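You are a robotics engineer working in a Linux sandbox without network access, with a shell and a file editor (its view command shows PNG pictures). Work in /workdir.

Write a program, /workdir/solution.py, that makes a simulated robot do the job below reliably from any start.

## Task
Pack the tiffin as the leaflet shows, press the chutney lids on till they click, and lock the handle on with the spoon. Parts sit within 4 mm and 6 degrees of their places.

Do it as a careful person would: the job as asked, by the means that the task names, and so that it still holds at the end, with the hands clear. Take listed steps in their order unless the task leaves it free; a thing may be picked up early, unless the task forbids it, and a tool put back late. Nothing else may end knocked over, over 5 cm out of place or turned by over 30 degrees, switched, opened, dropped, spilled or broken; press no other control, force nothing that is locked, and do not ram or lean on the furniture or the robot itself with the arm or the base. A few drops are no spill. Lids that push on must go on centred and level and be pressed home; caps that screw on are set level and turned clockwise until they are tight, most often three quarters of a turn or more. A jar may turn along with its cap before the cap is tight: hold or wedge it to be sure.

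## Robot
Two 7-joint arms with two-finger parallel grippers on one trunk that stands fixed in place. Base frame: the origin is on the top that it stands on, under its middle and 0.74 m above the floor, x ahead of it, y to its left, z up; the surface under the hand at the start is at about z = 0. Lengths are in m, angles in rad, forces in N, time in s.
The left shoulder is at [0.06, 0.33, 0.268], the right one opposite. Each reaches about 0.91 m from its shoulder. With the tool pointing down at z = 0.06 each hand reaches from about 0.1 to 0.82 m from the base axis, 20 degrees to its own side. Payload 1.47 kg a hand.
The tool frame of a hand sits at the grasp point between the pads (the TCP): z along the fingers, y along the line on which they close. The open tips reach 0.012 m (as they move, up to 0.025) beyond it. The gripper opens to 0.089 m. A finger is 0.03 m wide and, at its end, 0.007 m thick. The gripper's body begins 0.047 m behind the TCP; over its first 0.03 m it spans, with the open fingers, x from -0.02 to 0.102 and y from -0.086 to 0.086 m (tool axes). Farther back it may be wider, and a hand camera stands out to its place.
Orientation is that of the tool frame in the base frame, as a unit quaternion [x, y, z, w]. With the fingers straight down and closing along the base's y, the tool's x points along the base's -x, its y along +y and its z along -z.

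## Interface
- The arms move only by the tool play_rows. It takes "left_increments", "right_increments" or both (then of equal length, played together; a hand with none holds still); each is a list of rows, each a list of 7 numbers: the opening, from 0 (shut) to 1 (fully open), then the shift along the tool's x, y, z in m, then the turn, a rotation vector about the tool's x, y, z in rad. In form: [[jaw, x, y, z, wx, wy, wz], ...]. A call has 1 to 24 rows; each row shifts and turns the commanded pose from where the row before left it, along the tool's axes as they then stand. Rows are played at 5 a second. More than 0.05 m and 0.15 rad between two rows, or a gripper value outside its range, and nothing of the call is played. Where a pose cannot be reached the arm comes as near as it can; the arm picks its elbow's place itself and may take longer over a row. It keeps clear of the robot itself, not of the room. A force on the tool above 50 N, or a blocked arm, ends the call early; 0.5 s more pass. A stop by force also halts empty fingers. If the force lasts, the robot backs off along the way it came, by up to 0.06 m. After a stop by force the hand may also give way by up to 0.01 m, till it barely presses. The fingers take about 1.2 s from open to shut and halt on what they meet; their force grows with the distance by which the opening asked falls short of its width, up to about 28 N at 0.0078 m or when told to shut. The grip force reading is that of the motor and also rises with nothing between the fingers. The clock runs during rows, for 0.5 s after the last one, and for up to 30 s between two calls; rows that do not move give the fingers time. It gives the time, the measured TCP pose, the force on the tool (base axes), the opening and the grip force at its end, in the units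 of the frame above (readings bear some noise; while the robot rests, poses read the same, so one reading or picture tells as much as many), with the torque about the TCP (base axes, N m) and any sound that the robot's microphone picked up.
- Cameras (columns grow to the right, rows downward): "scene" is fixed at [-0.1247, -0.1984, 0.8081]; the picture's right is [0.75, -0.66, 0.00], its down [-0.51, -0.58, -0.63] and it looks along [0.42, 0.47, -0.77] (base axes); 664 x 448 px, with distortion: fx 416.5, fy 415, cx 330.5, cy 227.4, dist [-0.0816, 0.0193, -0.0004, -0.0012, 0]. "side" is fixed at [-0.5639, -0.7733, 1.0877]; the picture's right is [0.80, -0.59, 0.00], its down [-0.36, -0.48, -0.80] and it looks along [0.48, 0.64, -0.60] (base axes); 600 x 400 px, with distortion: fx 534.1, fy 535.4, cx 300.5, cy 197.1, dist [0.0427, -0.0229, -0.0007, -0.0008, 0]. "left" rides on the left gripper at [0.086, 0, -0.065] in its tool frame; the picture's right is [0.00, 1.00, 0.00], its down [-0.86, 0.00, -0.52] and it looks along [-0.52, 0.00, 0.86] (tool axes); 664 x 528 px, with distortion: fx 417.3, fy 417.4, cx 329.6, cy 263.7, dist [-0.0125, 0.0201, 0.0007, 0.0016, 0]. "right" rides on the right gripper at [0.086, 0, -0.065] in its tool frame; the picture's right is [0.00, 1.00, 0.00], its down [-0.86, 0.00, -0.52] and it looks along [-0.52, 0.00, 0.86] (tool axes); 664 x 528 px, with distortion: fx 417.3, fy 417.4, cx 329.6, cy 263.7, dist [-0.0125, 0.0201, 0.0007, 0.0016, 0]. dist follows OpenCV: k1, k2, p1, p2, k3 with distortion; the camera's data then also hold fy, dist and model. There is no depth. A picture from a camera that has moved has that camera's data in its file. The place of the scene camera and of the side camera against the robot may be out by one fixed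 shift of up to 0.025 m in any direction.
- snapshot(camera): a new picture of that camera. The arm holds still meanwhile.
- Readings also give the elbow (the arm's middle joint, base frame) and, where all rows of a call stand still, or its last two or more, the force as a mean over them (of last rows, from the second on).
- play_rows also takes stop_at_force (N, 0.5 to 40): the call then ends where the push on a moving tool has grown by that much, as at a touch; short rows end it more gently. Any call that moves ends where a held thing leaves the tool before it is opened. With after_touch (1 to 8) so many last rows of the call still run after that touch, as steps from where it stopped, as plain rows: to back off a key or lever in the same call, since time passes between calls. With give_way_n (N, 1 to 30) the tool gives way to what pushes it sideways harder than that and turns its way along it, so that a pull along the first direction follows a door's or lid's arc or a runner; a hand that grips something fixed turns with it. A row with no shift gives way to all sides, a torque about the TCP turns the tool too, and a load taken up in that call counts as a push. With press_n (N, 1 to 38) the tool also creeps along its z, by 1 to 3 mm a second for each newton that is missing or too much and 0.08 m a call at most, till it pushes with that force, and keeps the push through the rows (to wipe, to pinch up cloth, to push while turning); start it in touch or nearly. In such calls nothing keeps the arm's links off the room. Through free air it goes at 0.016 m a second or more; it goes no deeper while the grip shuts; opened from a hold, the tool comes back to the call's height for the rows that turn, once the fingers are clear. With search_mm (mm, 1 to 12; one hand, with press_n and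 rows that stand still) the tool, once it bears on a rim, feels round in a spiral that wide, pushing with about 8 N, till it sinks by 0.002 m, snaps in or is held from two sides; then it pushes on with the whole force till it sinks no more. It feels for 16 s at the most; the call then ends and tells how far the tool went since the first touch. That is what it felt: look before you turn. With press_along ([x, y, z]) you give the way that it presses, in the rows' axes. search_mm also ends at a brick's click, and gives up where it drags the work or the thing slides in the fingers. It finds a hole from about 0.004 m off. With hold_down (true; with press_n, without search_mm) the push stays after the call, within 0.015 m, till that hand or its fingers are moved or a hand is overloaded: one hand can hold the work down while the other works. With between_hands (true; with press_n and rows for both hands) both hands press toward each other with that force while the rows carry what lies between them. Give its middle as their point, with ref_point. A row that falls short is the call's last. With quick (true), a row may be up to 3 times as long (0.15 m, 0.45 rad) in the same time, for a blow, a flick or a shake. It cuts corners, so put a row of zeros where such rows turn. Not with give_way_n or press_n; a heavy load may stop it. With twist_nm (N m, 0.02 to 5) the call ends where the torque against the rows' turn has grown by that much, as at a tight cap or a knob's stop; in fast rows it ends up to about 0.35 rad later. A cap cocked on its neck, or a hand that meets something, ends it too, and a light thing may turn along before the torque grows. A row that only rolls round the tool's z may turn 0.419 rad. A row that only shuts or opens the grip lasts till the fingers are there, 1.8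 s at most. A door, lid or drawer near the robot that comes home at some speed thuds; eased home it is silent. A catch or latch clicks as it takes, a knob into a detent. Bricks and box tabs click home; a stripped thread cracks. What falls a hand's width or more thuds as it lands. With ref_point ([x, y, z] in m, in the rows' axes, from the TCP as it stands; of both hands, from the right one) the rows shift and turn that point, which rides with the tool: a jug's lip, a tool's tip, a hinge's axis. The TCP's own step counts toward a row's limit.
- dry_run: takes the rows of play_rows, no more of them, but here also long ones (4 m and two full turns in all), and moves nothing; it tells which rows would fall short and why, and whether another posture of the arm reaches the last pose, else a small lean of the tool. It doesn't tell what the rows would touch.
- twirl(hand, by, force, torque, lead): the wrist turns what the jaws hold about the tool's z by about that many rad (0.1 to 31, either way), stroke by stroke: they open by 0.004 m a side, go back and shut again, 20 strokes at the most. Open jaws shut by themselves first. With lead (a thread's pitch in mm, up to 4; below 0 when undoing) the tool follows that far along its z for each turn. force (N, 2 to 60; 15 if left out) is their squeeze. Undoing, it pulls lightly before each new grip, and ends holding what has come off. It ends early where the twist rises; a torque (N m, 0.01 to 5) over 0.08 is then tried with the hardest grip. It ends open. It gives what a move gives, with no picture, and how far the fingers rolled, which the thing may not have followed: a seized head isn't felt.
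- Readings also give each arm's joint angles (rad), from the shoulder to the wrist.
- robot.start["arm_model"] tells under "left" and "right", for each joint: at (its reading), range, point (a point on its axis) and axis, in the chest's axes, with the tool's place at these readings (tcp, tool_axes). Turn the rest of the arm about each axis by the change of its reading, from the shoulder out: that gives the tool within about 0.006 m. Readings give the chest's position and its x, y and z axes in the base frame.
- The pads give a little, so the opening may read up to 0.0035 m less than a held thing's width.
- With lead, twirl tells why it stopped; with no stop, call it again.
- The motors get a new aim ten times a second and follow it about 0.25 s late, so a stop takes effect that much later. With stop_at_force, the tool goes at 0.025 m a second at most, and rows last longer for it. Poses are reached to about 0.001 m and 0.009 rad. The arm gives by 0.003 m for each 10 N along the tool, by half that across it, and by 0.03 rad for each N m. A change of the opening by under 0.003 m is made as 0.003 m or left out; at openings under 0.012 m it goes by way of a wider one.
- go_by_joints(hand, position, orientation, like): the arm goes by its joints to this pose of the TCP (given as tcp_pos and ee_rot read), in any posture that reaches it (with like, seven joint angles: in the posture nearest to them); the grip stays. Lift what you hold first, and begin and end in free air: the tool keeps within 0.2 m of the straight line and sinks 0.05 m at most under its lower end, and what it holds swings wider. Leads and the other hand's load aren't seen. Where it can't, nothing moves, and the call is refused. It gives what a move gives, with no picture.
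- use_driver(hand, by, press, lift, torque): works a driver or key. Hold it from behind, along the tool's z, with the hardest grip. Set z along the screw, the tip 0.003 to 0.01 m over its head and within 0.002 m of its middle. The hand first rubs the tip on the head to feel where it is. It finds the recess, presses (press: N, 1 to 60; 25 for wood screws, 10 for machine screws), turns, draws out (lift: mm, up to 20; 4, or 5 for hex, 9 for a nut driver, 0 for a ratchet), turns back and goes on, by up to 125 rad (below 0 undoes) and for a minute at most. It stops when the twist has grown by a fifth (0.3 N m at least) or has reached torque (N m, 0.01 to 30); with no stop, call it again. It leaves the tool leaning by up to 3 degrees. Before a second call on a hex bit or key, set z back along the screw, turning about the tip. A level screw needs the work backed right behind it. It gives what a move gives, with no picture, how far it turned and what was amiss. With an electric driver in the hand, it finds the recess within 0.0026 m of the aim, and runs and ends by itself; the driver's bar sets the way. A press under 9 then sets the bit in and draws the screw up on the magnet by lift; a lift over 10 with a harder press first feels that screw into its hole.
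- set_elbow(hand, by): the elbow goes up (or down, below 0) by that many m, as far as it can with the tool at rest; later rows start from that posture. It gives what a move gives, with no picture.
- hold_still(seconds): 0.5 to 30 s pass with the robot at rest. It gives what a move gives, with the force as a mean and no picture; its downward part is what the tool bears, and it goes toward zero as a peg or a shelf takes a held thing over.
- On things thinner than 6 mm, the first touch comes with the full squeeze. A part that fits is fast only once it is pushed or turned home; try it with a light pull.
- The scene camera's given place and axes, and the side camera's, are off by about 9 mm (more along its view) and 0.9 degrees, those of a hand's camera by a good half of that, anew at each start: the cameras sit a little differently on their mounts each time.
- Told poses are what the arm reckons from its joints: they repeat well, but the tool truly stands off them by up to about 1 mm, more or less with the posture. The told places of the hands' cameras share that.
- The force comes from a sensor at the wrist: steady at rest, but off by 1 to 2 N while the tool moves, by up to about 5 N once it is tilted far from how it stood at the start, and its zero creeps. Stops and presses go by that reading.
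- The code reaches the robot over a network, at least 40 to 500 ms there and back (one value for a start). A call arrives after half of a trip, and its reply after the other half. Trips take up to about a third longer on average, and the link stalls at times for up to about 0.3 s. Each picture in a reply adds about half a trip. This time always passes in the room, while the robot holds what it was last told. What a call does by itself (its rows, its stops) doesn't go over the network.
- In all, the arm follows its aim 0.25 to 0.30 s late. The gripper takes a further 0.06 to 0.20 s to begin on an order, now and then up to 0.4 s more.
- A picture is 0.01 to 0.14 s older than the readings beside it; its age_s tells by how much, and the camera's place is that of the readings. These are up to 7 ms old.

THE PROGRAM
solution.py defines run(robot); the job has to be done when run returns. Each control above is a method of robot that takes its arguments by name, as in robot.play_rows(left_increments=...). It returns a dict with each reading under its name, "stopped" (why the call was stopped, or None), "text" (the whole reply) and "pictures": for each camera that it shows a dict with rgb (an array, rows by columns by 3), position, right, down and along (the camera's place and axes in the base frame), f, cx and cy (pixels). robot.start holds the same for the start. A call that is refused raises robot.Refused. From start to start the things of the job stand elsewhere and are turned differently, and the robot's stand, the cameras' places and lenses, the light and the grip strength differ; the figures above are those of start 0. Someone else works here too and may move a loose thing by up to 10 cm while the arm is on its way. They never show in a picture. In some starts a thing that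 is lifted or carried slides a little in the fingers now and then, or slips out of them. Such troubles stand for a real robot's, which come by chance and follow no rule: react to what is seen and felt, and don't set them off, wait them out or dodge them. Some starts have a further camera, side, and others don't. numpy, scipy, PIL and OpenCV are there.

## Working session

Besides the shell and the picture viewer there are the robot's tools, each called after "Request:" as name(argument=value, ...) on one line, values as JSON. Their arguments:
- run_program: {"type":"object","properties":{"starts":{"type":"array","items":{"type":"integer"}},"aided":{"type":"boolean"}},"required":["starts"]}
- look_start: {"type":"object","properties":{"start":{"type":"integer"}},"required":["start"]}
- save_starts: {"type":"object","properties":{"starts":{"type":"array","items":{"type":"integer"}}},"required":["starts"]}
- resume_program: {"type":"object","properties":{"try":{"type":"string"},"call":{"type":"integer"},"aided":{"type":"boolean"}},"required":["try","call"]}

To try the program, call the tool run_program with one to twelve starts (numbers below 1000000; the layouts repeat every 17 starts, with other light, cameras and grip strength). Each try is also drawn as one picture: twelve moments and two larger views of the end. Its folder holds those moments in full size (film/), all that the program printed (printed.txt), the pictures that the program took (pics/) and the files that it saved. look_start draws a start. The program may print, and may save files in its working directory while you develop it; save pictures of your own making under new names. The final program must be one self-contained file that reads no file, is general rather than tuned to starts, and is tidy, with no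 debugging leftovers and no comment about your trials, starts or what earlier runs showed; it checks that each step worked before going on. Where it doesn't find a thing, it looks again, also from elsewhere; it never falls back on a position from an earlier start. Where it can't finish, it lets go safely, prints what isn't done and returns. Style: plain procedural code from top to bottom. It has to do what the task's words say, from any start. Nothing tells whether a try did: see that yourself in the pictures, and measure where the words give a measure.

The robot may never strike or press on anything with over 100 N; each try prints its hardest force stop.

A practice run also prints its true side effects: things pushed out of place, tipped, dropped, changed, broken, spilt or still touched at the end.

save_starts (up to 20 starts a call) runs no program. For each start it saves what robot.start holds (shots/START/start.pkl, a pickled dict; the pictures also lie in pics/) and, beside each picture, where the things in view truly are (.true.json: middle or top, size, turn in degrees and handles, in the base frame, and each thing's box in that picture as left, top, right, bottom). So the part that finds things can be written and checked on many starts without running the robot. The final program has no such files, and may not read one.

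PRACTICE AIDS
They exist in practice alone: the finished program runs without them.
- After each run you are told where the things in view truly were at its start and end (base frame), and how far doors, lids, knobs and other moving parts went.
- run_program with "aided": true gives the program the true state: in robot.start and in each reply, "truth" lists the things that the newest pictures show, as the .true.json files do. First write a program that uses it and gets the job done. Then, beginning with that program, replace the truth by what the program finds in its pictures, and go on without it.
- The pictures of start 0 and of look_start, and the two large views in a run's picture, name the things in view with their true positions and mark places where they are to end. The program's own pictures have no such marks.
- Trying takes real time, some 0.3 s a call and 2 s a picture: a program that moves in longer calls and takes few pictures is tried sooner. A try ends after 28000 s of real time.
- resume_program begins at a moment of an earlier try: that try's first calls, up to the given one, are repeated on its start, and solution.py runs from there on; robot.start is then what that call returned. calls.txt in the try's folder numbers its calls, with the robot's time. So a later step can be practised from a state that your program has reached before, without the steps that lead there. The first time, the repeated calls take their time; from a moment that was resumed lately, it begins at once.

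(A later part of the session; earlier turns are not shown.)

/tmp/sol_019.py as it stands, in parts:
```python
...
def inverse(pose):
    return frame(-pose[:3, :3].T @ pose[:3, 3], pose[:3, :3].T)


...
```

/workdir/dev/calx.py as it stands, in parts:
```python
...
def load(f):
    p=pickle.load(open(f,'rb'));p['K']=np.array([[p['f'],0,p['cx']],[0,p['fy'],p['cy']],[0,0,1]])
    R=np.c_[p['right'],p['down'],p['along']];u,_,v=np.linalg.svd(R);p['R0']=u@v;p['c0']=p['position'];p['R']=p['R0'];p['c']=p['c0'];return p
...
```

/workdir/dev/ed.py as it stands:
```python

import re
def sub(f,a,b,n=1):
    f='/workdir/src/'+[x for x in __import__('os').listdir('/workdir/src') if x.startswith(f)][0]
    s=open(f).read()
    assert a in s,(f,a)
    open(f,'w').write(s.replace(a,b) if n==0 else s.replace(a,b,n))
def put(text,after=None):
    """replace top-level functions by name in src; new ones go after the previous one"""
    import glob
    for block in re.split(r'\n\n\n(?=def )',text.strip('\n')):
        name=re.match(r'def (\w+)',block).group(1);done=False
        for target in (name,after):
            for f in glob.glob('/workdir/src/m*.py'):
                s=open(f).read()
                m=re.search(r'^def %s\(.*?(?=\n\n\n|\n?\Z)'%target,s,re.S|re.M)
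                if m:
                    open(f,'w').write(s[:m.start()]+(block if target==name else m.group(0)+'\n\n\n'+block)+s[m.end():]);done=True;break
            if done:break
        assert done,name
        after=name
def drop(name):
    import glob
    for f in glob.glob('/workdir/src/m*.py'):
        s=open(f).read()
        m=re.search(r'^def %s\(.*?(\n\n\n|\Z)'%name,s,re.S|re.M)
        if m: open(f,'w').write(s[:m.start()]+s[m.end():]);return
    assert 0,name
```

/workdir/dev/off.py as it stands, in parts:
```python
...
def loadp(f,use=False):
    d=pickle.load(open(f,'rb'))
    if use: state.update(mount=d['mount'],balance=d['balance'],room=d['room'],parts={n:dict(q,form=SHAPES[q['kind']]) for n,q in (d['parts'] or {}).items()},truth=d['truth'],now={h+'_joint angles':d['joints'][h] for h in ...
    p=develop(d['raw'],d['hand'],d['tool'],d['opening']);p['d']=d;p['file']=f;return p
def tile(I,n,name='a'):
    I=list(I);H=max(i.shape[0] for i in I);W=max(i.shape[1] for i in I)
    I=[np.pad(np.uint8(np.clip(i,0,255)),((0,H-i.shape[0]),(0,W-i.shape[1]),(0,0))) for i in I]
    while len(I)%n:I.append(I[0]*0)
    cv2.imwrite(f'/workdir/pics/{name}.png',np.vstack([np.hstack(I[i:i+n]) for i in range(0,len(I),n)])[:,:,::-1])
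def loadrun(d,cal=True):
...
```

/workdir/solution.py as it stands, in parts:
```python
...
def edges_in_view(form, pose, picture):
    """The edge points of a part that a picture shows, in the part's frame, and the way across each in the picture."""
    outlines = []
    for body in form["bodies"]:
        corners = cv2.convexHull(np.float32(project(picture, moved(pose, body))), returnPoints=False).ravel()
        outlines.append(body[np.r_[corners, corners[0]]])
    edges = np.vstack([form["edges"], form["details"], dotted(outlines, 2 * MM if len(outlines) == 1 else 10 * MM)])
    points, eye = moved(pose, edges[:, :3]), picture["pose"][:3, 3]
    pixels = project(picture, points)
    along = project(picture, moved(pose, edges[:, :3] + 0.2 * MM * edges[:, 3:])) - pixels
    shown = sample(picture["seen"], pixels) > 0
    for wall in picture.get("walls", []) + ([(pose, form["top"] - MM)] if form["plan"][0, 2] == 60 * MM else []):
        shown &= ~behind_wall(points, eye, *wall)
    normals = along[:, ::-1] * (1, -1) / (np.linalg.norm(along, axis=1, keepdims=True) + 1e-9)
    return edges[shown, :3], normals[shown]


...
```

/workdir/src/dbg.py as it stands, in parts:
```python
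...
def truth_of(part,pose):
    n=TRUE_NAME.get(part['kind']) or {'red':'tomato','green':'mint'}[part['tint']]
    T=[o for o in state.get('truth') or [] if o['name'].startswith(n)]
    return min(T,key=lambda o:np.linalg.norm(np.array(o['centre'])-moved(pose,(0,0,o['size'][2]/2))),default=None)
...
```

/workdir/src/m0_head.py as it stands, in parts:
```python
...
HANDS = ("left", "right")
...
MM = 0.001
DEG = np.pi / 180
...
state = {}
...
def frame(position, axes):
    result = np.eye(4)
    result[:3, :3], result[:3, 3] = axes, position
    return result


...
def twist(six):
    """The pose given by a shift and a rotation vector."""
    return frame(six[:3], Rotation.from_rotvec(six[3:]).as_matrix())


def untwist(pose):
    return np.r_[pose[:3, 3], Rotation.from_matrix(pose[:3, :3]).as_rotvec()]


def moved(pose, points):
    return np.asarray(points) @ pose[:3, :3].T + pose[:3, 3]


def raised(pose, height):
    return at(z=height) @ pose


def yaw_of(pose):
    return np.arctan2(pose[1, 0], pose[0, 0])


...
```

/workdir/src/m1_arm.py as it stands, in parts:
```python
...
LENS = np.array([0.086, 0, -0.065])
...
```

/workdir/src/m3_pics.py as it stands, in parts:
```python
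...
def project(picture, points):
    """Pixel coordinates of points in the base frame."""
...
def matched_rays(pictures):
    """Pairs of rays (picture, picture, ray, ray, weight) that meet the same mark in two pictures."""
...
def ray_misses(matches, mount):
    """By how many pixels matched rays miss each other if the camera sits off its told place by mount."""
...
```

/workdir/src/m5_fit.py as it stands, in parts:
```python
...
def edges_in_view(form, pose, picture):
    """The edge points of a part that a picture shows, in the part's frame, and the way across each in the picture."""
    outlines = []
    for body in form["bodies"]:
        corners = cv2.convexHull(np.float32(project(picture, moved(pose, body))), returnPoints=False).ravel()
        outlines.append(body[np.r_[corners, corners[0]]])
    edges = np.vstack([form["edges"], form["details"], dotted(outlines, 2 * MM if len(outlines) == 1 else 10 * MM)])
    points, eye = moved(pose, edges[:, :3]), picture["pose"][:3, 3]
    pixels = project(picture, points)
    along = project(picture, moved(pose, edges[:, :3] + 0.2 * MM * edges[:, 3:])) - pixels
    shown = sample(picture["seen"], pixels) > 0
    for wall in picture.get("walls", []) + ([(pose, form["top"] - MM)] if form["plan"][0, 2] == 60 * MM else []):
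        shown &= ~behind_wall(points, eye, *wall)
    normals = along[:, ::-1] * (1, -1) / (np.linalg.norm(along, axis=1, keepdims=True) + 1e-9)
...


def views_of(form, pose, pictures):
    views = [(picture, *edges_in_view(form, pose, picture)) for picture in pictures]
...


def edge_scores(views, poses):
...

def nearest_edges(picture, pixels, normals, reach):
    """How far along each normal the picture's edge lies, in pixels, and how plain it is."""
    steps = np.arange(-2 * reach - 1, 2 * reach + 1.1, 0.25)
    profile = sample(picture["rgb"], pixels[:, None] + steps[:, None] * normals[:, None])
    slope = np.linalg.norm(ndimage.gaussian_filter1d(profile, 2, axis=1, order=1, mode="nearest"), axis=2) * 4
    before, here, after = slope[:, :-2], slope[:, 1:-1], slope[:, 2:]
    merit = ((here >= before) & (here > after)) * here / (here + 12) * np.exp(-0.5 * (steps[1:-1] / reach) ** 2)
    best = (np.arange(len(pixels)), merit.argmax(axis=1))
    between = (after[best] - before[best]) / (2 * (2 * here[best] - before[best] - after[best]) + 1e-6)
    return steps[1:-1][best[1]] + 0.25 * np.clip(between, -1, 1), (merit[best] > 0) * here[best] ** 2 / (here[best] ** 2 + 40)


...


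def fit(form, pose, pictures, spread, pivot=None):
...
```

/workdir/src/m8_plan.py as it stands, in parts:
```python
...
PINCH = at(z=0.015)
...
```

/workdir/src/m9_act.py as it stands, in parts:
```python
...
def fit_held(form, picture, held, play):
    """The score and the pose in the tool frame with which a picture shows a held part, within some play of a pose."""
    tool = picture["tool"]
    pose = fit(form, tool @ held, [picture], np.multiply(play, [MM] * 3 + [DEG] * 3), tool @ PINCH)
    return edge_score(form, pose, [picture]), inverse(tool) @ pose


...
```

View /workdir/pics/a.png

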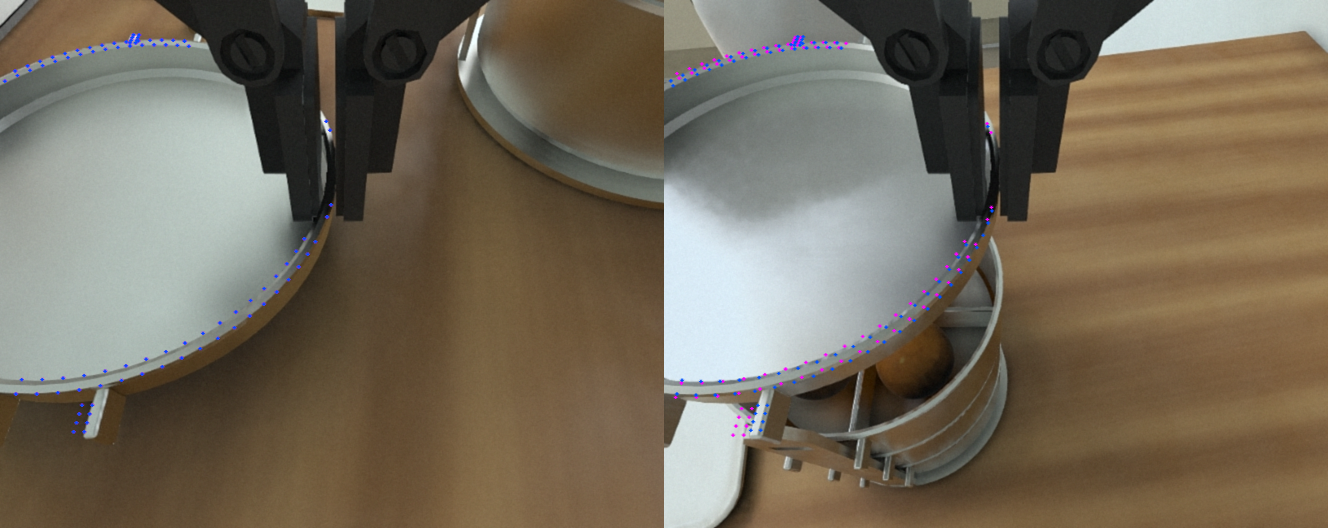

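```bash
cd /workdir && cat > /tmp/e.py <<'EOF'
exec(open('dev/ed.py').read())
sub('m5','    return edges[shown, :3], normals[shown]','    return edges[shown], normals[shown]')
put('''
def views_of(form, pose, pictures):
    views = [(picture, *edges_in_view(form, pose, picture)) for picture in pictures]
    return [(picture, edges[:, :3], normals) for picture, edges, normals in views if len(edges) >= 8]
''')
put('''
def as_seen(form, pose, picture):
    """A part's shape made of the very edges that a picture shows along its own; a later picture then tells how it moved."""
    edges, normals = edges_in_view(form, pose, picture)
    pixels, lens, found = project(picture, moved(pose, edges[:, :3])), inverse(picture["pose"]) @ pose, []
    across = normals @ lens[:2, :3] * moved(lens, edges[:, :3])[:, 2:] / picture["lens"][0, 0]
    for start in range(-12, 13, 4):
        steps, plain = nearest_edges(picture, pixels + start * normals, normals, 1.5)
        found.append(np.c_[edges[:, :3] + (start + steps)[:, None] * across, edges[:, 3:]][(plain > 0.5) & (abs(steps) < 2)])
    return dict(form, edges=np.vstack(found), details=edges[:0], bodies=[])
''',after='nearest_edges')
EOF
python3 /tmp/e.py; cat > dev/t_slide.py <<'EOF'
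exec(open('dev/off.py').read())
import re
for f in sorted(glob.glob(sys.argv[1]+'/log.txt')):
    L=[re.search(r'picture (\d+) \w+ (pick|hold) (.*)',l) for l in open(f)];L=[(int(m[1]),m[2],m[3]) for m in L if m and re.search('tin|cover|handle',m[3])]
    out=''
    for k,(n,t,name) in enumerate(L):
        if t=='pick' and not(k+1<len(L) and L[k+1][1]=='hold'):continue
        p=loadp(f[:-7]+f'p{n:03d}.pkl',True);c=state['parts'][name]
        if t=='pick':
            G=inverse(p['tool'])@raised(c['pose'],0.0055);form=as_seen(c['form'],p['tool']@G,p);cur=G;out+=f"\n{f[14:16]} {name[:3]}"
        else:
            s,sl=fit_held(form,p,cur,(0.8,0.3,2,0.4,2.5,0.3));s2,sl2=fit_held(form,p,cur,(0.3,0.2,0.4,0.3,0.3,0.2))
            if s2>s:sl=sl2
            cur=sl
            d=untwist(inverse(PINCH)@sl@inverse(G)@PINCH)/([MM]*3+[DEG]*3);o=truth_of(c,p['tool']@G)
            out+=f" |{s:.2f} {s2:.2f} "+','.join(f'{x:.1f}' for x in d)+(f" t{o['tilt']}" if o else '')
    print(out[1:])
EOF
python3 dev/t_slide.py 'runs/056*' | cut -c1-330
```

```text
57 low |0.83 0.83 -0.1,-0.1,0.5,-0.1,0.1,0.0 t0
57 mid |0.72 0.72 -0.4,0.1,0.3,0.1,-0.0,-0.0 t0
57 upp |0.67 0.67 -1.1,-0.5,0.4,0.2,0.1,-0.0 t1 |0.64 0.63 -0.8,-0.5,0.0,0.2,0.2,-0.1 t0 |0.65 0.65 -0.7,-0.6,0.0,0.2,0.2,-0.1 t1 |0.65 0.65 -0.7,-0.6,0.3,0.2,0.2,-0.1 t1 |0.64 0.64 -0.9,-0.7,0.0,0.3,0.2,-0.0 t1 |0.65 0.65 -0.8,-0.5,0.2,0.2,0.2,-0.1 t0
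57 cov |0.63 0.63 0.1,-0.1,-0.3,-0.8,-0.1,-0.1 t1 |0.45 0.45 -0.2,-0.4,-0.0,-1.2,-0.0,0.1 t1 |0.52 0.52 0.1,-0.1,0.3,-1.0,-0.1,0.0 t1
57 han |0.73 0.73 -1.1,0.4,0.3,-0.2,0.1,-0.1 t0
58 low |0.84 0.84 -0.2,0.1,0.7,-0.0,0.1,0.0 t0
58 mid |0.71 0.71 -0.5,0.1,-0.0,0.1,0.0,-0.0 t0
58 upp |0.82 0.82 0.9,-0.8,-0.3,-0.2,-0.1,0.3 t0 |0.83 0.83 0.8,-0.9,-0.3,0.0,-0.1,0.2 t0 |0.82 0.83 0.6,-0.9,-0.4,0.0,-0.4,0.2 t0 |0.82 0.82 0.4,-0.7,-0.3,-0.0,-0.4,0.1 t0
58 cov |0.61 0.61 -0.7,0.7,0.6,-0.4,-0.4,0.1 t0 |0.61 0.61 -0.2,1.1,-0.4,-0.1,0.2,0.0 t2
58 han |0.72 0.72 0.2,-0.4,0.2,0.1,0.4,0.1 t0 |0.62 0.62 0.4,-0.6,0.3,0.0,0.4,0.1 t0 |0.68 0.68 0.2,-0.6,0.5,-0.1,0.4,-0.0 t0
59 low |0.76 0.76 -0.2,-0.0,0.3,-0.3,-0.0,-0.0 t0
59 mid |0.78 0.78 0.2,0.1,0.2,-0.3,0.0,0.0 t0
59 upp |0.81 0.81 -0.4,-0.2,-0.6,-0.2,-0.1,-0.1 t0
59 cov |0.68 0.69 -0.2,0.1,0.2,0.2,0.1,-0.0 t0
59 han |0.70 0.70 -0.1,0.0,-0.1,0.1,-0.1,-0.2 t0
60 low |0.79 0.79 -0.4,-0.8,-1.3,-0.4,0.0,0.1 t1
60 mid |0.76 0.76 -0.1,0.1,-0.0,-0.1,-0.0,-0.0 t0
60 upp |0.78 0.78 1.0,-0.8,-0.5,-0.4,-0.1,-0.0 t0 |0.79 0.79 0.9,-1.1,-0.4,-0.3,-0.5,-0.1 t0 |0.78 0.78 0.6,-1.2,-0.2,-0.4,-0.7,-0.1 t1 |0.80 0.80 0.7,-1.2,-0.4,-0.4,-0.6,-0.1 t0 |0.78 0.78 0.8,-1.1,-0.0,-0.4,-0.5,-0.2 t0 |0.78 0.78 0.8,-1.2,-0.4,-0.4,-0.3,-0.1 t0 |0.78 0.77 0.7,-1.2,-0.5,-0.5,-0.3,-0.1 t0
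60 cov |0.60 0.61 0.6,-0.6,-0.3,-0.6,0.1,0.1 t1
60 han |0.70 0.70 0.1,0.0,-0.0,-0.1,0.1,0.0 t0
61 low |0.72 0.75 -0.6,0.4,0.2,-0.3,-0.1,-0.1 t0
61 mid |0.81 0.81 -0.9,0.8,1.4,-0.1,-0.3,-0.2 t1
61 upp |0.76 0.76 0.5,0.7,1.1,-0.1,-0.1,-0.1 t0
61 cov |0.64 0.64 -0.5,-0.7,0.0,0.5,-0.1,0.1 t1 |0.64 0.59 -0.4,-0.9,-0.3,-0.0,1.8,0.2 t4 |0.56 0.31 -1.3,-0.9,-0.2,-0.6,6.0,0.2 t6 |0.60 0.60 -1.3,-0.7,-0.3,-0.7,6.5,0.3 t4 |0.59 0.59 -1.6,-0.8,-0.2,-0.9,7.0,0.3 t2 |0.57 0.57 -1.5,-0.6,-0.2,-0.7,7.1,0.3 t2
61 cov |0.64 0.64 -1.0,-0.7,0.7,0.3,-0.2,0.0 t1 |0.68 0.60 -0.9,-1.0,-0.4,-0.1,1.1,0.1 t3
61 han |0.70 0.70 -0.1,-0.1,0.0,0.1,-0.1,-0.0 t0 |0.70 0.70 -0.1,0.1,0.1,-0.5,-0.0,-0.0 t1 |0.69 0.69 -0.4,0.0,-0.2,-0.8,0.1,0.0 t1 |0.69 0.69 -0.2,-0.1,-0.5,-1.4,0.1,0.0 t2 |0.67 0.67 -0.1,0.2,-0.5,-2.4,0.1,0.0 t3 |0.71 0.70 -0.1,-0.1,-0.5,-3.0,0.1,0.0 t3 |0.68 0.68 -0.1,0.0,-0.6,-4.0,0.1,0.1 t4 |0.67 0.67 -0.4,-0.1,-0.6,-4.2,0
61 han |0.74 0.73 -1.8,0.3,-0.0,-0.2,0.2,-0.0 t0 |0.74 0.74 -1.5,0.3,-0.2,-0.1,0.3,0.0 t0 |0.75 0.75 -1.6,0.3,-0.4,0.4,0.4,0.0 t0 |0.74 0.74 -1.7,0.3,-0.4,1.1,0.5,0.0 t1 |0.74 0.74 -2.0,0.3,-0.3,1.5,0.3,0.0 t1 |0.73 0.73 -1.7,0.2,-0.5,1.7,0.3,-0.0 t3 |0.74 0.74 -1.7,0.3,-0.3,2.1,0.3,-0.1 t2 |0.75 0.75 -2.2,0.0,-0.2,2.4,0.2,0.1 t
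61 han |0.73 0.73 -1.3,0.3,-0.2,-0.1,0.1,-0.1 t0 |0.74 0.74 -1.4,0.4,-0.1,0.0,-0.0,-0.1 t0 |0.74 0.74 -1.3,0.5,0.1,0.3,0.1,-0.1 t0 |0.74 0.74 -1.5,0.4,-0.1,0.3,0.0,-0.0 t0 |0.74 0.74 -1.2,0.3,-0.4,0.9,0.1,-0.1 t1 |0.75 0.75 -1.2,0.1,-0.0,1.6,0.1,-0.0 t2 |0.74 0.74 -1.6,0.2,-0.4,2.1,0.1,-0.0 t2 |0.75 0.75 -1.5,0.1,-0.2,2.4,0.1,-0
61 han |0.74 0.74 -1.3,0.3,0.4,-0.2,0.2,-0.1 t0 |0.74 0.74 -1.4,0.2,0.1,-0.1,0.2,-0.1 t0 |0.75 0.75 -1.7,0.1,0.3,0.3,0.1,-0.0 t0 |0.74 0.74 -1.4,0.1,0.3,1.0,0.1,-0.1 t1 |0.71 0.71 -1.5,0.1,-0.1,1.9,0.1,-0.1 t2 |0.73 0.73 -1.4,-0.0,0.0,2.7,0.2,-0.1 t3 |0.72 0.72 -1.7,-0.3,0.1,3.8,0.1,-0.2 t4 |0.72 0.72 -1.7,0.0,-0.3,3.9,0.2,-0.2 
61 han |0.69 0.69 -1.7,0.5,-0.5,-0.3,0.1,-0.0 t0 |0.69 0.69 -1.4,0.5,0.0,-0.2,0.2,0.0 t0 |0.70 0.70 -1.7,0.4,-0.4,0.2,0.2,0.0 t0 |0.69 0.69 -1.4,0.4,-0.5,0.8,0.2,-0.0 t1 |0.70 0.70 -1.4,0.4,-0.3,1.3,0.2,-0.0 t1 |0.69 0.69 -1.6,0.6,-0.5,2.4,0.1,-0.0 t2 |0.70 0.70 -1.5,0.4,-0.4,2.7,0.2,0.0 t3 |0.69 0.69 -1.4,0.6,-0.8,2.7,0.2,-0.0 
61 han |0.68 0.68 0.0,-0.1,0.0,0.0,0.0,0.0 t0 |0.70 0.70 -0.0,-0.1,0.2,-0.0,-0.0,0.1 t0 |0.68 0.68 0.1,0.0,-0.2,-0.5,0.1,0.1 t1 |0.68 0.68 0.0,-0.1,0.1,-0.9,-0.0,0.2 t1 |0.67 0.67 0.2,0.0,-0.1,-1.5,-0.1,0.1 t2 |0.65 0.65 -0.2,0.3,-0.2,-2.7,0.4,0.1 t4 |0.65 0.65 0.3,0.0,-0.3,-2.8,0.3,0.0 t3 |0.65 0.65 0.0,0.2,-0.0,-4.1,0.3,0.1 t5
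61 han |0.71 0.71 -1.7,0.2,0.0,-0.1,0.1,-0.1 t0 |0.28 0.16 -1.8,0.3,-1.5,1.0,2.9,-1.0 t5 |0.36 0.28 -2.7,0.7,0.0,2.0,1.2,-1.6 t5
61 han |0.75 0.74 -1.0,0.1,0.3,-0.2,0.0,-0.2 t0 |0.75 0.75 -1.2,0.1,0.4,0.1,-0.0,-0.2 t0 |0.73 0.73 -1.2,0.0,0.2,0.4,0.0,-0.2 t1 |0.73 0.73 -1.2,0.0,0.1,1.0,-0.0,-0.2 t1 |0.73 0.73 -1.4,0.1,0.2,1.2,-0.0,-0.2 t1 |0.74 0.74 -1.1,0.1,0.3,1.6,0.1,-0.2 t2 |0.73 0.73 -1.1,0.1,0.1,1.7,-0.0,-0.2 t3 |0.72 0.72 -1.3,-0.0,0.1,2.4,-0.0,-0.1
62 low |0.69 0.69 0.0,0.1,0.1,0.1,0.1,-0.1 t0
62 mid |0.65 0.65 -0.2,-0.2,0.1,0.1,0.1,-0.1 t0
62 upp |0.78 0.77 0.6,0.8,-0.3,0.0,-0.2,0.1 t1
62 cov |0.64 0.63 -0.7,-0.7,0.2,0.3,-0.3,0.0 t1 |0.67 0.67 -0.8,-0.9,0.1,0.5,-0.2,0.2 t3
62 han |0.69 0.69 0.9,0.1,-0.0,-0.0,0.3,-0.0 t0
```

```bash
cd /workdir && cat > /tmp/t.py <<'EOF'
exec(open('dev/off.py').read())
import re
f='runs/056_start61/log.txt'
L=[re.search(r'picture (\d+) \w+ (pick|hold) (.*)',l) for l in open(f)];L=[(int(m[1]),m[2],m[3]) for m in L if m and re.search('tin|cover|handle',m[3])]
I=[];prev=None
for k,(n,t,name) in enumerate(L):
    if t=='pick' and L[k+1][1]=='hold':
        P=[loadp(f[:-7]+f'p{m:03d}.pkl',True) for m in (n,L[k+1][0])]
        print(name,n,[(untwist(inverse(p['tool'])@p['told'])[:3]*1000).round(2) for p in P],[round(yaw_of(p['tool'])/DEG) for p in P])
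        if name=='handle' and len(I)<2:I.append(np.dstack([P[0]['raw'][...,1],P[1]['raw'][...,1],P[1]['raw'][...,1]])[::-1,::-1])
tile(I,2)
EOF
python3 /tmp/t.py
```

```text
lower tin 33 [array([ 86.91,   0.05, -64.87]), array([ 86.24,   0.5 , -64.73])] [87, 171]
middle tin 64 [array([ 87.2 ,  -0.04, -65.15]), array([ 86.52,   1.21, -64.86])] [61, 155]
upper tin 99 [array([ 85.71,  -0.6 , -64.92]), array([ 86.21,   0.71, -64.75])] [-58, 170]
cover 142 [array([ 86.77,   0.27, -64.89]), array([ 86.28,  -0.83, -65.17])] [97, -11]
cover 156 [array([ 87.12,   0.37, -64.98]), array([ 86.22,  -0.74, -64.59])] [99, -10]
handle 162 [array([ 87.19,   0.2 , -64.63]), array([ 87.05,   0.06, -64.68])] [87, 80]
handle 178 [array([ 87.37,  -0.19, -64.53]), array([ 85.49,   0.13, -64.74])] [87, -101]
handle 201 [array([ 86.89,  -0.19, -64.8 ]), array([ 85.59,   0.08, -64.91])] [86, -100]
handle 223 [array([ 87.09,   0.19, -64.93]), array([ 85.83,   0.26, -64.6 ])] [86, -100]
handle 241 [array([ 87.11,  -0.36, -64.41]), array([ 85.44,   0.2 , -64.9 ])] [86, -100]
handle 262 [array([ 86.92,   0.21, -65.06]), array([ 87.07,   0.22, -64.99])] [85, 80]
handle 279 [array([ 87.25,  -0.07, -64.48]), array([ 85.4 ,   0.15, -64.59])] [86, -100]
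handle 290 [array([ 86.72,   0.2 , -65.16]), array([ 85.75,  -0.1 , -64.83])] [85, -101]
```

View /workdir/pics/a.png

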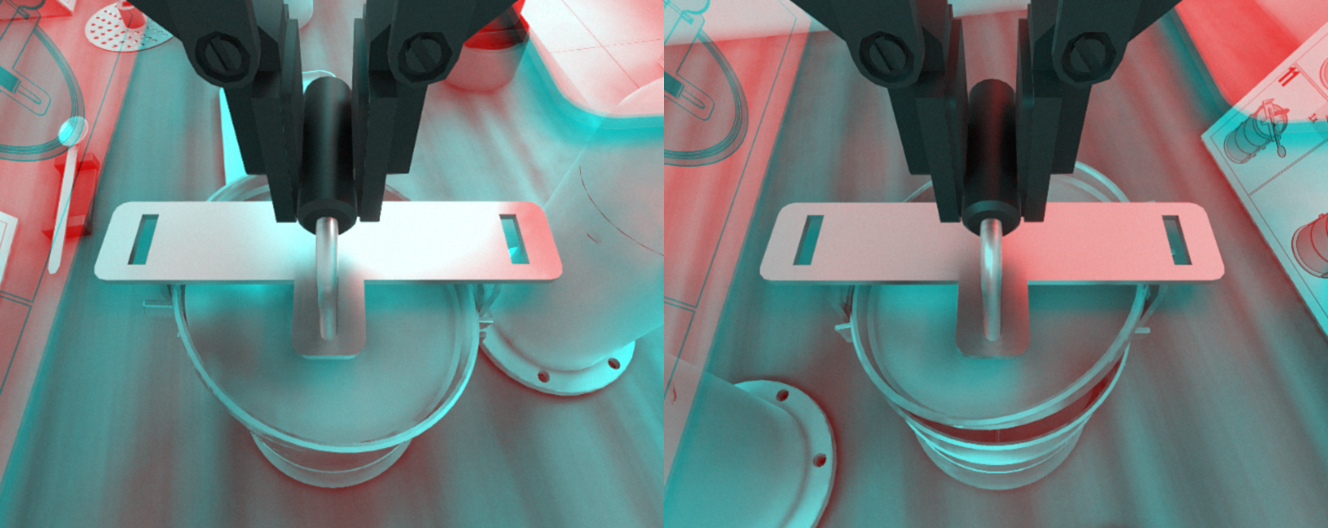

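```bash
cd /workdir && cat > /tmp/t.py <<'EOF'
exec(open('dev/off.py').read())
for r in sorted(glob.glob('runs/05[46]_*')):
    D={h:[] for h in HANDS}
    for f in sorted(glob.glob(r+'/p*.pkl')):
        d=pickle.load(open(f,'rb'));raw=d['raw'];T=d['tool']
        R=Rotation.from_matrix(T[:3,:3].T@np.c_[raw['right'],raw['down'],raw['along']])
        D[d['hand']].append((T,np.array(raw['position'])-moved(T,LENS),R,d['aim']))
    for h in HANDS:
        A=np.vstack([np.c_[np.eye(3),T[:3,:3]] for T,_,_,_ in D[h]]);b=np.concatenate([x[1] for x in D[h]])*1000
        x=np.linalg.lstsq(np.vstack([A,0.3*np.eye(6)[3:]]),np.r_[b,0,0,0],rcond=None)[0];res=(b-A@x).reshape(-1,3)
        Rs=Rotation.concatenate([q[2] for q in D[h]]);rv=(Rs.mean().inv()*Rs).as_rotvec()*1000
        print(r[-2:],h[0],len(res),'base',x[:3].round(2),'tool',x[3:].round(2),'res',res.std(0).round(2),'rot',rv.std(0).round(1))
print(raw['position'],raw['right'],raw['down'],T[:3,3],Rs.mean().as_matrix())
EOF
python3 /tmp/t.py
```

```text
51 l 163 base [-0.43  0.36  0.04] tool [ 0.3  -0.02  0.24] res [0.17 0.18 0.17] rot [1.3 1.1 1. ]
51 r 15 base [0.37 0.01 0.1 ] tool [ 0.31 -0.02  0.4 ] res [0.14 0.15 0.15] rot [1.  1.1 0.8]
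52 l 165 base [-0.46  0.29 -0.09] tool [0.3  0.01 0.14] res [0.16 0.17 0.16] rot [0.9 1.  0.9]
52 r 49 base [ 0.31  0.07 -0.11] tool [0.34 0.   0.21] res [0.16 0.14 0.14] rot [0.8 0.8 0.9]
53 l 51 base [0.49 0.53 0.24] tool [0.26 0.03 0.42] res [0.14 0.15 0.16] rot [2.5 2.3 1.3]
53 r 75 base [-0.01 -0.45  0.07] tool [ 0.31 -0.03  0.36] res [0.17 0.18 0.17] rot [2.3 2.1 1.5]
54 l 53 base [-0.27 -0.38 -0.05] tool [0.32 0.02 0.17] res [0.16 0.15 0.16] rot [1.4 0.9 0.9]
54 r 118 base [-0.06  0.34  0.  ] tool [ 0.3  -0.02  0.31] res [0.15 0.18 0.17] rot [1.5 1.1 0.8]
55 l 58 base [ 0.48  0.15 -0.02] tool [ 1.43 -0.01  0.84] res [0.17 0.15 0.17] rot [1.1 0.9 0.9]
55 r 154 base [-0.14 -0.3   0.12] tool [ 0.31 -0.    0.43] res [0.17 0.16 0.16] rot [0.9 0.7 0.8]
56 l 89 base [ 0.25 -0.46  0.  ] tool [ 0.31 -0.01  0.19] res [0.15 0.17 0.16] rot [1.2 1.3 1.1]
56 r 89 base [-0.29  0.13  0.23] tool [ 0.34 -0.02  0.5 ] res [0.19 0.17 0.14] rot [1.7 1.1 0.9]
57 l 86 base [-0.46 -0.57  0.05] tool [ 0.31 -0.01  0.25] res [0.16 0.15 0.18] rot [1.6 1.2 1. ]
57 r 86 base [ 0.04  0.5  -0.02] tool [0.35 0.04 0.27] res [0.16 0.16 0.14] rot [1.6 1.1 0.9]
58 l 92 base [-0.56  0.41  0.12] tool [0.31 0.02 0.34] res [0.17 0.16 0.18] rot [1.5 1.4 1.2]
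58 r 94 base [0.47 0.06 0.24] tool [ 0.3  -0.01  0.52] res [0.15 0.16 0.18] rot [1.5 1.4 0.9]
59 l 92 base [-0.02  0.47  0.15] tool [0.34 0.01 0.39] res [0.17 0.17 0.17] rot [1.  1.  0.9]
59 r 74 base [ 0.19 -0.21  0.07] tool [0.35 0.01 0.35] res [0.13 0.15 0.18] rot [0.6 0.9 0.9]
60 l 117 base [-0.11  0.67  0.31] tool [ 0.32 -0.    0.49] res [0.17 0.16 0.17] rot [1.  1.1 0.9]
60 r 60 base [ 0.33 -0.29 -0.13] tool [ 0.28 -0.02  0.15] res [0.17 0.17 0.17] rot [1.  0.9 0.9]
61 l 291 base [0.09 0.75 0.29] tool [ 0.31 -0.01  0.47] res [0.17 0.17 0.17] rot [1.  1.2 1. ]
61 r 15 base [ 0.29 -0.4  -0.01] tool [ 0.79 -0.03  0.61] res [0.14 0.18 0.09] rot [1.  0.9 0.9]
62 l 96 base [0.47 0.24 0.13] tool [ 0.33 -0.    0.39] res [0.16 0.17 0.19] rot [0.7 0.8 0.7]
62 r 76 base [-0.13 -0.33 -0.07] tool [0.31 0.02 0.2 ] res [0.16 0.17 0.14] rot [0.7 0.7 0.9]
[0.2053 0.0726 0.3109] [0.0561 0.9985 0.0033] [ 0.8561 -0.0498  0.5143] [0.2915 0.0681 0.2458] [[ 0.0011 -0.8559 -0.5171]
 [ 1.      0.0009  0.0006]
 [-0.0001 -0.5171  0.8559]]
```

```bash
cd /workdir; cat > /tmp/t.py <<'EOF'
exec(open('dev/off.py').read())
note=lambda *a,**k:None
CAM=frame((0.0863,0,-0.0647),Rotation.from_matrix([[0,-0.8559,-0.5171],[1,0,0],[0,-0.5171,0.8559]]).as_matrix())
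for r in ['runs/054_start53','runs/056_start57','runs/056_start58','runs/056_start60','runs/056_start61']:
    P,T=loadrun(r)
    for h in HANDS:
        own=[p for p in P if p['hand']==h];M=matched_rays(own);out=f'{r[-2:]} {h[0]}';told=[p['told'] for p in own]
        for w in (0,0.5,1):
            for p,t in zip(own,told):p['told']=t@twist(w*untwist(inverse(t)@p['tool']@CAM))
            m=np.zeros(6)
            for scale in (5,1.5,0.4):m=least_squares(lambda six:np.r_[ray_misses(M,six),six*30],m,loss='cauchy',f_scale=scale,x_scale=MM,max_nfev=25).x
            out+=f" | {np.median(abs(ray_misses(M,m))):.3f} "+(str((m*1000).round(1)) if w!=0.5 else '')
        d=np.array([untwist(inverse(p['d']['aim'])@p['tool'])[3:] for p in own])*1000
        e=np.array([(p['tool']-p['d']['aim'])[:3,3] for p in own])*1000
        print(out,'read-aim',e.mean(0).round(2),e.std(0).round(2))
EOF
python3 /tmp/t.py | sed 's/  */ /g'
```

```text
53 l | 0.706 [ 5.2 2.5 -2.1 0.6 -1. 10.2] | 0.689 | 0.710 [ 5.3 2.2 -2.3 -0.5 -1.1 10.4] read-aim [-0.07 0.03 0.08] [0.22 0.25 0.14]
53 r | 0.643 [ 7.8 -3.6 -2. -6.1 -3.3 -9.1] | 0.630 | 0.663 [ 8.4 -3.5 -2. -6.1 -5.6 -7.4] read-aim [-0.09 0. -0.16] [0.2 0.15 0.2 ]
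57 l | 0.578 [-2.3 -1.8 0.2 1.1 3.1 -1.5] | 0.564 | 0.629 [-2.3 -2.1 0.9 1.3 2.8 -2. ] read-aim [-0.01 0.09 -0. ] [0.22 0.21 0.17]
57 r | 7.490 [ 7.4 4.3 3. -2.9 1.5 -13.7] | 7.438 | 7.289 [ 7.3 4.9 3.2 -2.1 0.8 -12.3] read-aim [ 0.11 -0.12 -0.01] [0.26 0.2 0.23]
58 l | 0.673 [ 0.6 -2.2 2.1 -0.1 1.8 -0.9] | 0.690 | 0.781 [ 0.2 -3.2 1.5 -2.9 3.3 -1.9] read-aim [ 0.05 -0.1 -0.01] [0.2 0.24 0.26]
58 r | 3.038 [ 4.4 1.4 -6.1 0.8 -6.6 3.7] | 3.069 | 3.120 [ 4.2 0.7 -4.9 1.4 -6.2 4.5] read-aim [-0.11 0.02 -0.09] [0.15 0.29 0.19]
60 l | 0.854 [-2. -2.1 -6.2 -0.2 5.2 6.9] | 0.895 | 1.001 [-2.3 -1.8 -6.7 -0.4 5.6 7.2] read-aim [-0.1 0. -0.06] [0.28 0.31 0.26]
60 r | 1.593 [ 1. -1.5 3.6 -5.2 1.8 3.2] | 1.550 | 1.533 [ 1. -1.3 3.5 -4.9 2.2 3.4] read-aim [ 0.04 -0.08 -0.09] [0.3 0.22 0.28]
61 l | 0.632 [-1.6 4.9 3.1 -1.6 2.5 4.6] | 0.654 | 0.776 [-1.8 4.7 3.4 -1.5 2.8 4.6] read-aim [ 0.07 0.16 -0.07] [0.38 0.18 0.27]
61 r | 0.926 [ 3.2 7. -1.7 5.7 -7.4 -1.9] | 0.928 | 0.956 [ 2.9 5.8 -1.5 4.9 -6.9 -1.3] read-aim [ 0.13 -0.03 -0.05] [0.29 0.18 0.2 ]
```

```bash
cd /workdir && for r in runs/05[0-3]_* runs/056_start5[89]; do echo -n "${r:5}: "; grep -E "roll . seen" $r/log.txt | sed -e 's/.*! \(.\)[a-z]* roll . seen/\1/' -e 's/true//' -e 's/ *0\. *\] y.*/]/' -e 's/  */ /g' | tr '\n' ';'; echo; done; grep -h -E "track (cover|.* tin|handle|spoon) .*inspect" runs/05[046]*/log.txt | awk '{k=$3; s=($4=="tin")?$5:$4; if(s<0.72)print k,s}' | sort | uniq -c | tr '\n' ';' | sed 's/  */ /g'; grep -h -E "drag|bear" runs/052*/log.txt | head -24 | sed 's/  */ /g'
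```

```text
050_start46: f [0.8 3.4] [0.6 2.];f [0.8 0.8] [0.7 0.];s [-0.4 -5. ] [-0.6 -5.];s [-0.1 -1. ] [-0.7 -1.];
050_start47: f [-1.9 2.8] [-1.8 1.5];f [-2. 1.3] [-2. 0.5];s [-0.4 -3.3] [-0.5 -3.2];s [-0.5 0.5] [0.1 0.8];
050_start49: f [0.2 3.1] [0.3 2.9];f [0.4 0.4] [0.4 0.7];s [0.9 1.3] [ 1. -2.4];s [0.9 1.3] [ 1. -2.4];
050_start50: f [0.6 3.2] [-0.4 2.8];f [0.7 0.8] [0.1 0.6];s [ 1.3 -2.2] [ 0.9 -0.9];s [ 1.3 -2.2] [ 0.9 -0.9];
051_start46: 
052_start49: s [ 0.2 -0.2] [0.1 0.2];f [-0.2 -0.1] [-0.5 1.3];f [0.2 0.2] [-0.1 2.];s [-0.6 0.7] [-0.1 1.];s [-0.1 -0.5] [0.1 0.2];
053_start49: 
056_start58: f [0.3 2.9] [0.8 3.1];f [0.1 2.3] [-0.1 2.];f [-0.1 2.2] [-0.1 2.];s [-0.7 -3. ] [-0.8 -3.1];s [ 0.5 -2.2] [ 0.2 -3.];s [ 0.1 -1.3] [ 0. -1.];f [-0.5 0.5] [-0.1 2.];
056_start59: f [0.3 2. ] [0.6 3.];f [0.2 1.4] [-0.4 2.];s [-0.3 -3.8] [-0.6 -4.];s [-0.3 -3.3] [-0.6 -3.];s [-0. -2.9] [-0.6 -3.];s [-0.2 -2.6] [-0.6 -2.];s [-0. -1.9] [-0.7 -1.];f [-0.1 0.6] [-0.4 2.];
 1 cover 0.27; 1 cover 0.29; 1 cover 0.39; 2 cover 0.4; 2 cover 0.41; 1 cover 0.42; 1 cover 0.43; 1 cover 0.44; 1 cover 0.6; 2 cover 0.61; 1 cover 0.63; 8 cover 0.64; 4 cover 0.65; 3 cover 0.66; 3 cover 0.67; 5 cover 0.68; 3 cover 0.7; 2 handle 0.01; 1 handle 0.02; 4 handle 0.03; 1 handle 0.58; 1 handle 0.68; 1 handle 0.69; 2 handle 0.71; 1 lower 0.03; 1 spoon 0.57; 1 spoon 0.64; 2 spoon 0.65; 2 spoon 0.67; 1 spoon 0.68; 2 spoon 0.7;[747.4] bear [0.1 0. 0.6]
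[748.4] bear [ 0. -0.1 0.9]
[749.3] bear [-0.2 -0.8 2.3]
[750.7] drag [1.4 1. ] [-0.4 -0.7 2.2]
[752.0] drag [ 0.6 -0. ] [-0.7 -0.2 2.3]
[753.4] drag [ 0.5 -0. ] [-0.8 -0.3 2.3]
[754.7] drag [ 0.1 -0.4] [-0.8 1.2 1.6]
[812.9] bear [ 0. -0.2 0.6]
[813.9] bear [0. 0.1 0.9]
[814.8] bear [-0.2 -1.1 2.1]
[816.4] drag [ 3.1 -1. ] [-0.7 0.8 2. ]
[818.0] drag [0.3 0. ] [-0.7 1.3 1.7]
[819.3] drag [0.3 0. ] [-0.9 1.2 1.6]
[820.6] drag [-0.8 -0.3] [-0.9 0.4 2.2]
[871.8] bear [ 0. -0.3 0.8]
[872.8] bear [0.2 0.1 0.6]
[873.7] bear [ 0. -0.5 1.7]
[875.3] drag [-1. 0.5] [1.3 0.7 1.1]
[876.6] drag [-1. 0.5] [1.1 1. 1.2]
[878.1] drag [ 0. -0.1] [1.1 0.1 1.1]
[879.4] drag [ 0. -0.2] [0.8 1.1 1.2]
[932.8] bear [0.3 0. 0.7]
[933.8] bear [-0.3 0.7 1.2]
[934.7] bear [0.3 0.1 1.8]grep: runs/051_start46/log.txt: No such file or directory
```

```bash
cd /workdir && grep -n -A32 "^def touches_of" src_bak5/m8_plan.py | cut -d- -f2- ; sed -n 426,445p src_bak5/m9_act.py; grep -h "push" runs/050*/log.txt | head -12
```

```text
161:def touches_of(part):
    """The opening and the tool poses (cost, pose) with which a lid is pressed on its middle, or a roll pushed from its side."""
    if part["kind"] == "roll":
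        along, side = moved(inverse(seat_of(part)), part["pose"][:3, 3])[0], np.sign(part["place"][1, 3])
        return 24 * MM, [(0, seat_of(part) @ tool_down(along, side * 45 * MM, 34 * MM, heading)) for heading in (0, np.pi)]
    return 0, [(0.1 * pitch, part["pose"] @ turn @ tool_down(z=part["form"]["top"], pitch=pitch * DEG) @ at(shift, 0, -tip_reach(0)))
               for pitch, shift in ((0, 0), (12, -15 * MM)) for turn in turns_of(part, 6 * DEG)]


def plan_touch(part):
    """The hand, the tool pose and the posture over it with which a packed part is best touched."""
    (opening, touches), best = touches_of(part), {"cost": np.inf}
    points, ignore = hand_points(opening), (part["name"], part["host"])
    options = [(cost + crowding(moved(low, points), ignore), low, [raised(low, UPRIGHT_TOP + 0.04 - low[2, 3]), low])
               for cost, low in touches]
    for stance, hand in itertools.product(STANCES, HANDS):
        bias = 2 * preference(hand, stance)
        cost, low, joints = best_approach(hand, stance, options, hand_balls(opening), (), best["cost"] - bias)
        if cost + bias < best["cost"]:
            best = {"cost": cost + bias, "hand": hand, "opening": opening, "low": low, "over_part": joints, "spot": None}
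    return best


def plan_relay(part):
    """A plan that sets a part down on a free spot from which it can be taken to its seat."""
    room, middle = state["room"], state["parts"]["carrier"]["pose"]
    free = np.float32(ndimage.distance_transform_edt(room["bare"]) * ROOM_STEP)
    spots = [at(x, y, 0, yaw) for x in np.arange(0.2, 0.5, 0.04) for y in np.arange(-0.2, 0.45, 0.04)
             for yaw in np.arange(0, part["form"]["period"] + 0.01, np.pi / 4)]
    others, tried, best = posts_of_things((part["name"],)) * (1, 1, 1, 0), [part["pose"]], {"cost": np.inf}
    for spot in sorted(spots, key=lambda spot: apart(spot, at(0.4, middle[1, 3] / 2))):
        posts = posts_of(part["kind"], spot) * (1, 1, 1, 0)
        gap = min((sample(free, (posts[:, :2] - ROOM_BOX[::2]) / ROOM_STEP) - posts[:, 2]).min(),
def touch(part, plan):
    """Carries out a plan to press or push a packed part; False if the hand does not get there."""
    hand, low = plan["hand"], plan["low"]
    set_jaw(hand, plan["opening"])
    if not (reach(hand, plan["over_part"]) and within_reach(hand, [low])):
        return False
    part["presses"] += part["kind"] == "lid" and not part["home"]
    if glide(hand, raised(low, 0.016), 3 * MM, 4):
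        if part["kind"] == "roll":
            if glide(hand, at(*shortfall(hand)) @ low, 1.5 * MM, 2.5):
                push_roll(part, hand)
        elif not glide(hand, at(*shortfall(hand)) @ raised(low, -4 * MM), 0.7 * MM, 2.5):
            (drag_pot if part["home"] else press_lid)(part, hand)
    rise_to(hand, height_of(hand, plan["over_part"]))
    return True


def is_seated(part):
    """Whether a part is packed and needs no setting right."""
    if not (part["packed"] and part["home"]):
[419.0]  push -6.2 [-0.1 -0.1 -0.4]
[421.3]  push -0.1 [ 0.5  0.1 -0.3]
[542.4]  push 6.5 [-0.1 -0.2 -0.4]
[544.8]  push 0.2 [-0.5 -0.2 -0.3]
[466.2]  push -6.5 [-0.4 -0.3 -0.2]
[468.8]  push -0.3 [-0.5 -0.4 -0.2]
[596.7]  push 6.4 [-0.6 -0.5 -0.3]
[599.3]  push 0.9 [-0.8 -0.2  0. ]
[492.0]  push -6.1 [ 0.   0.5 -0.1]
[494.3]  push 0.1 [0.4 0.4 0.2]
[429.1]  push -6.0 [-0.6  0.1  0.1]
[431.4]  push 0.3 [-0.1  0.6  0.3]
```

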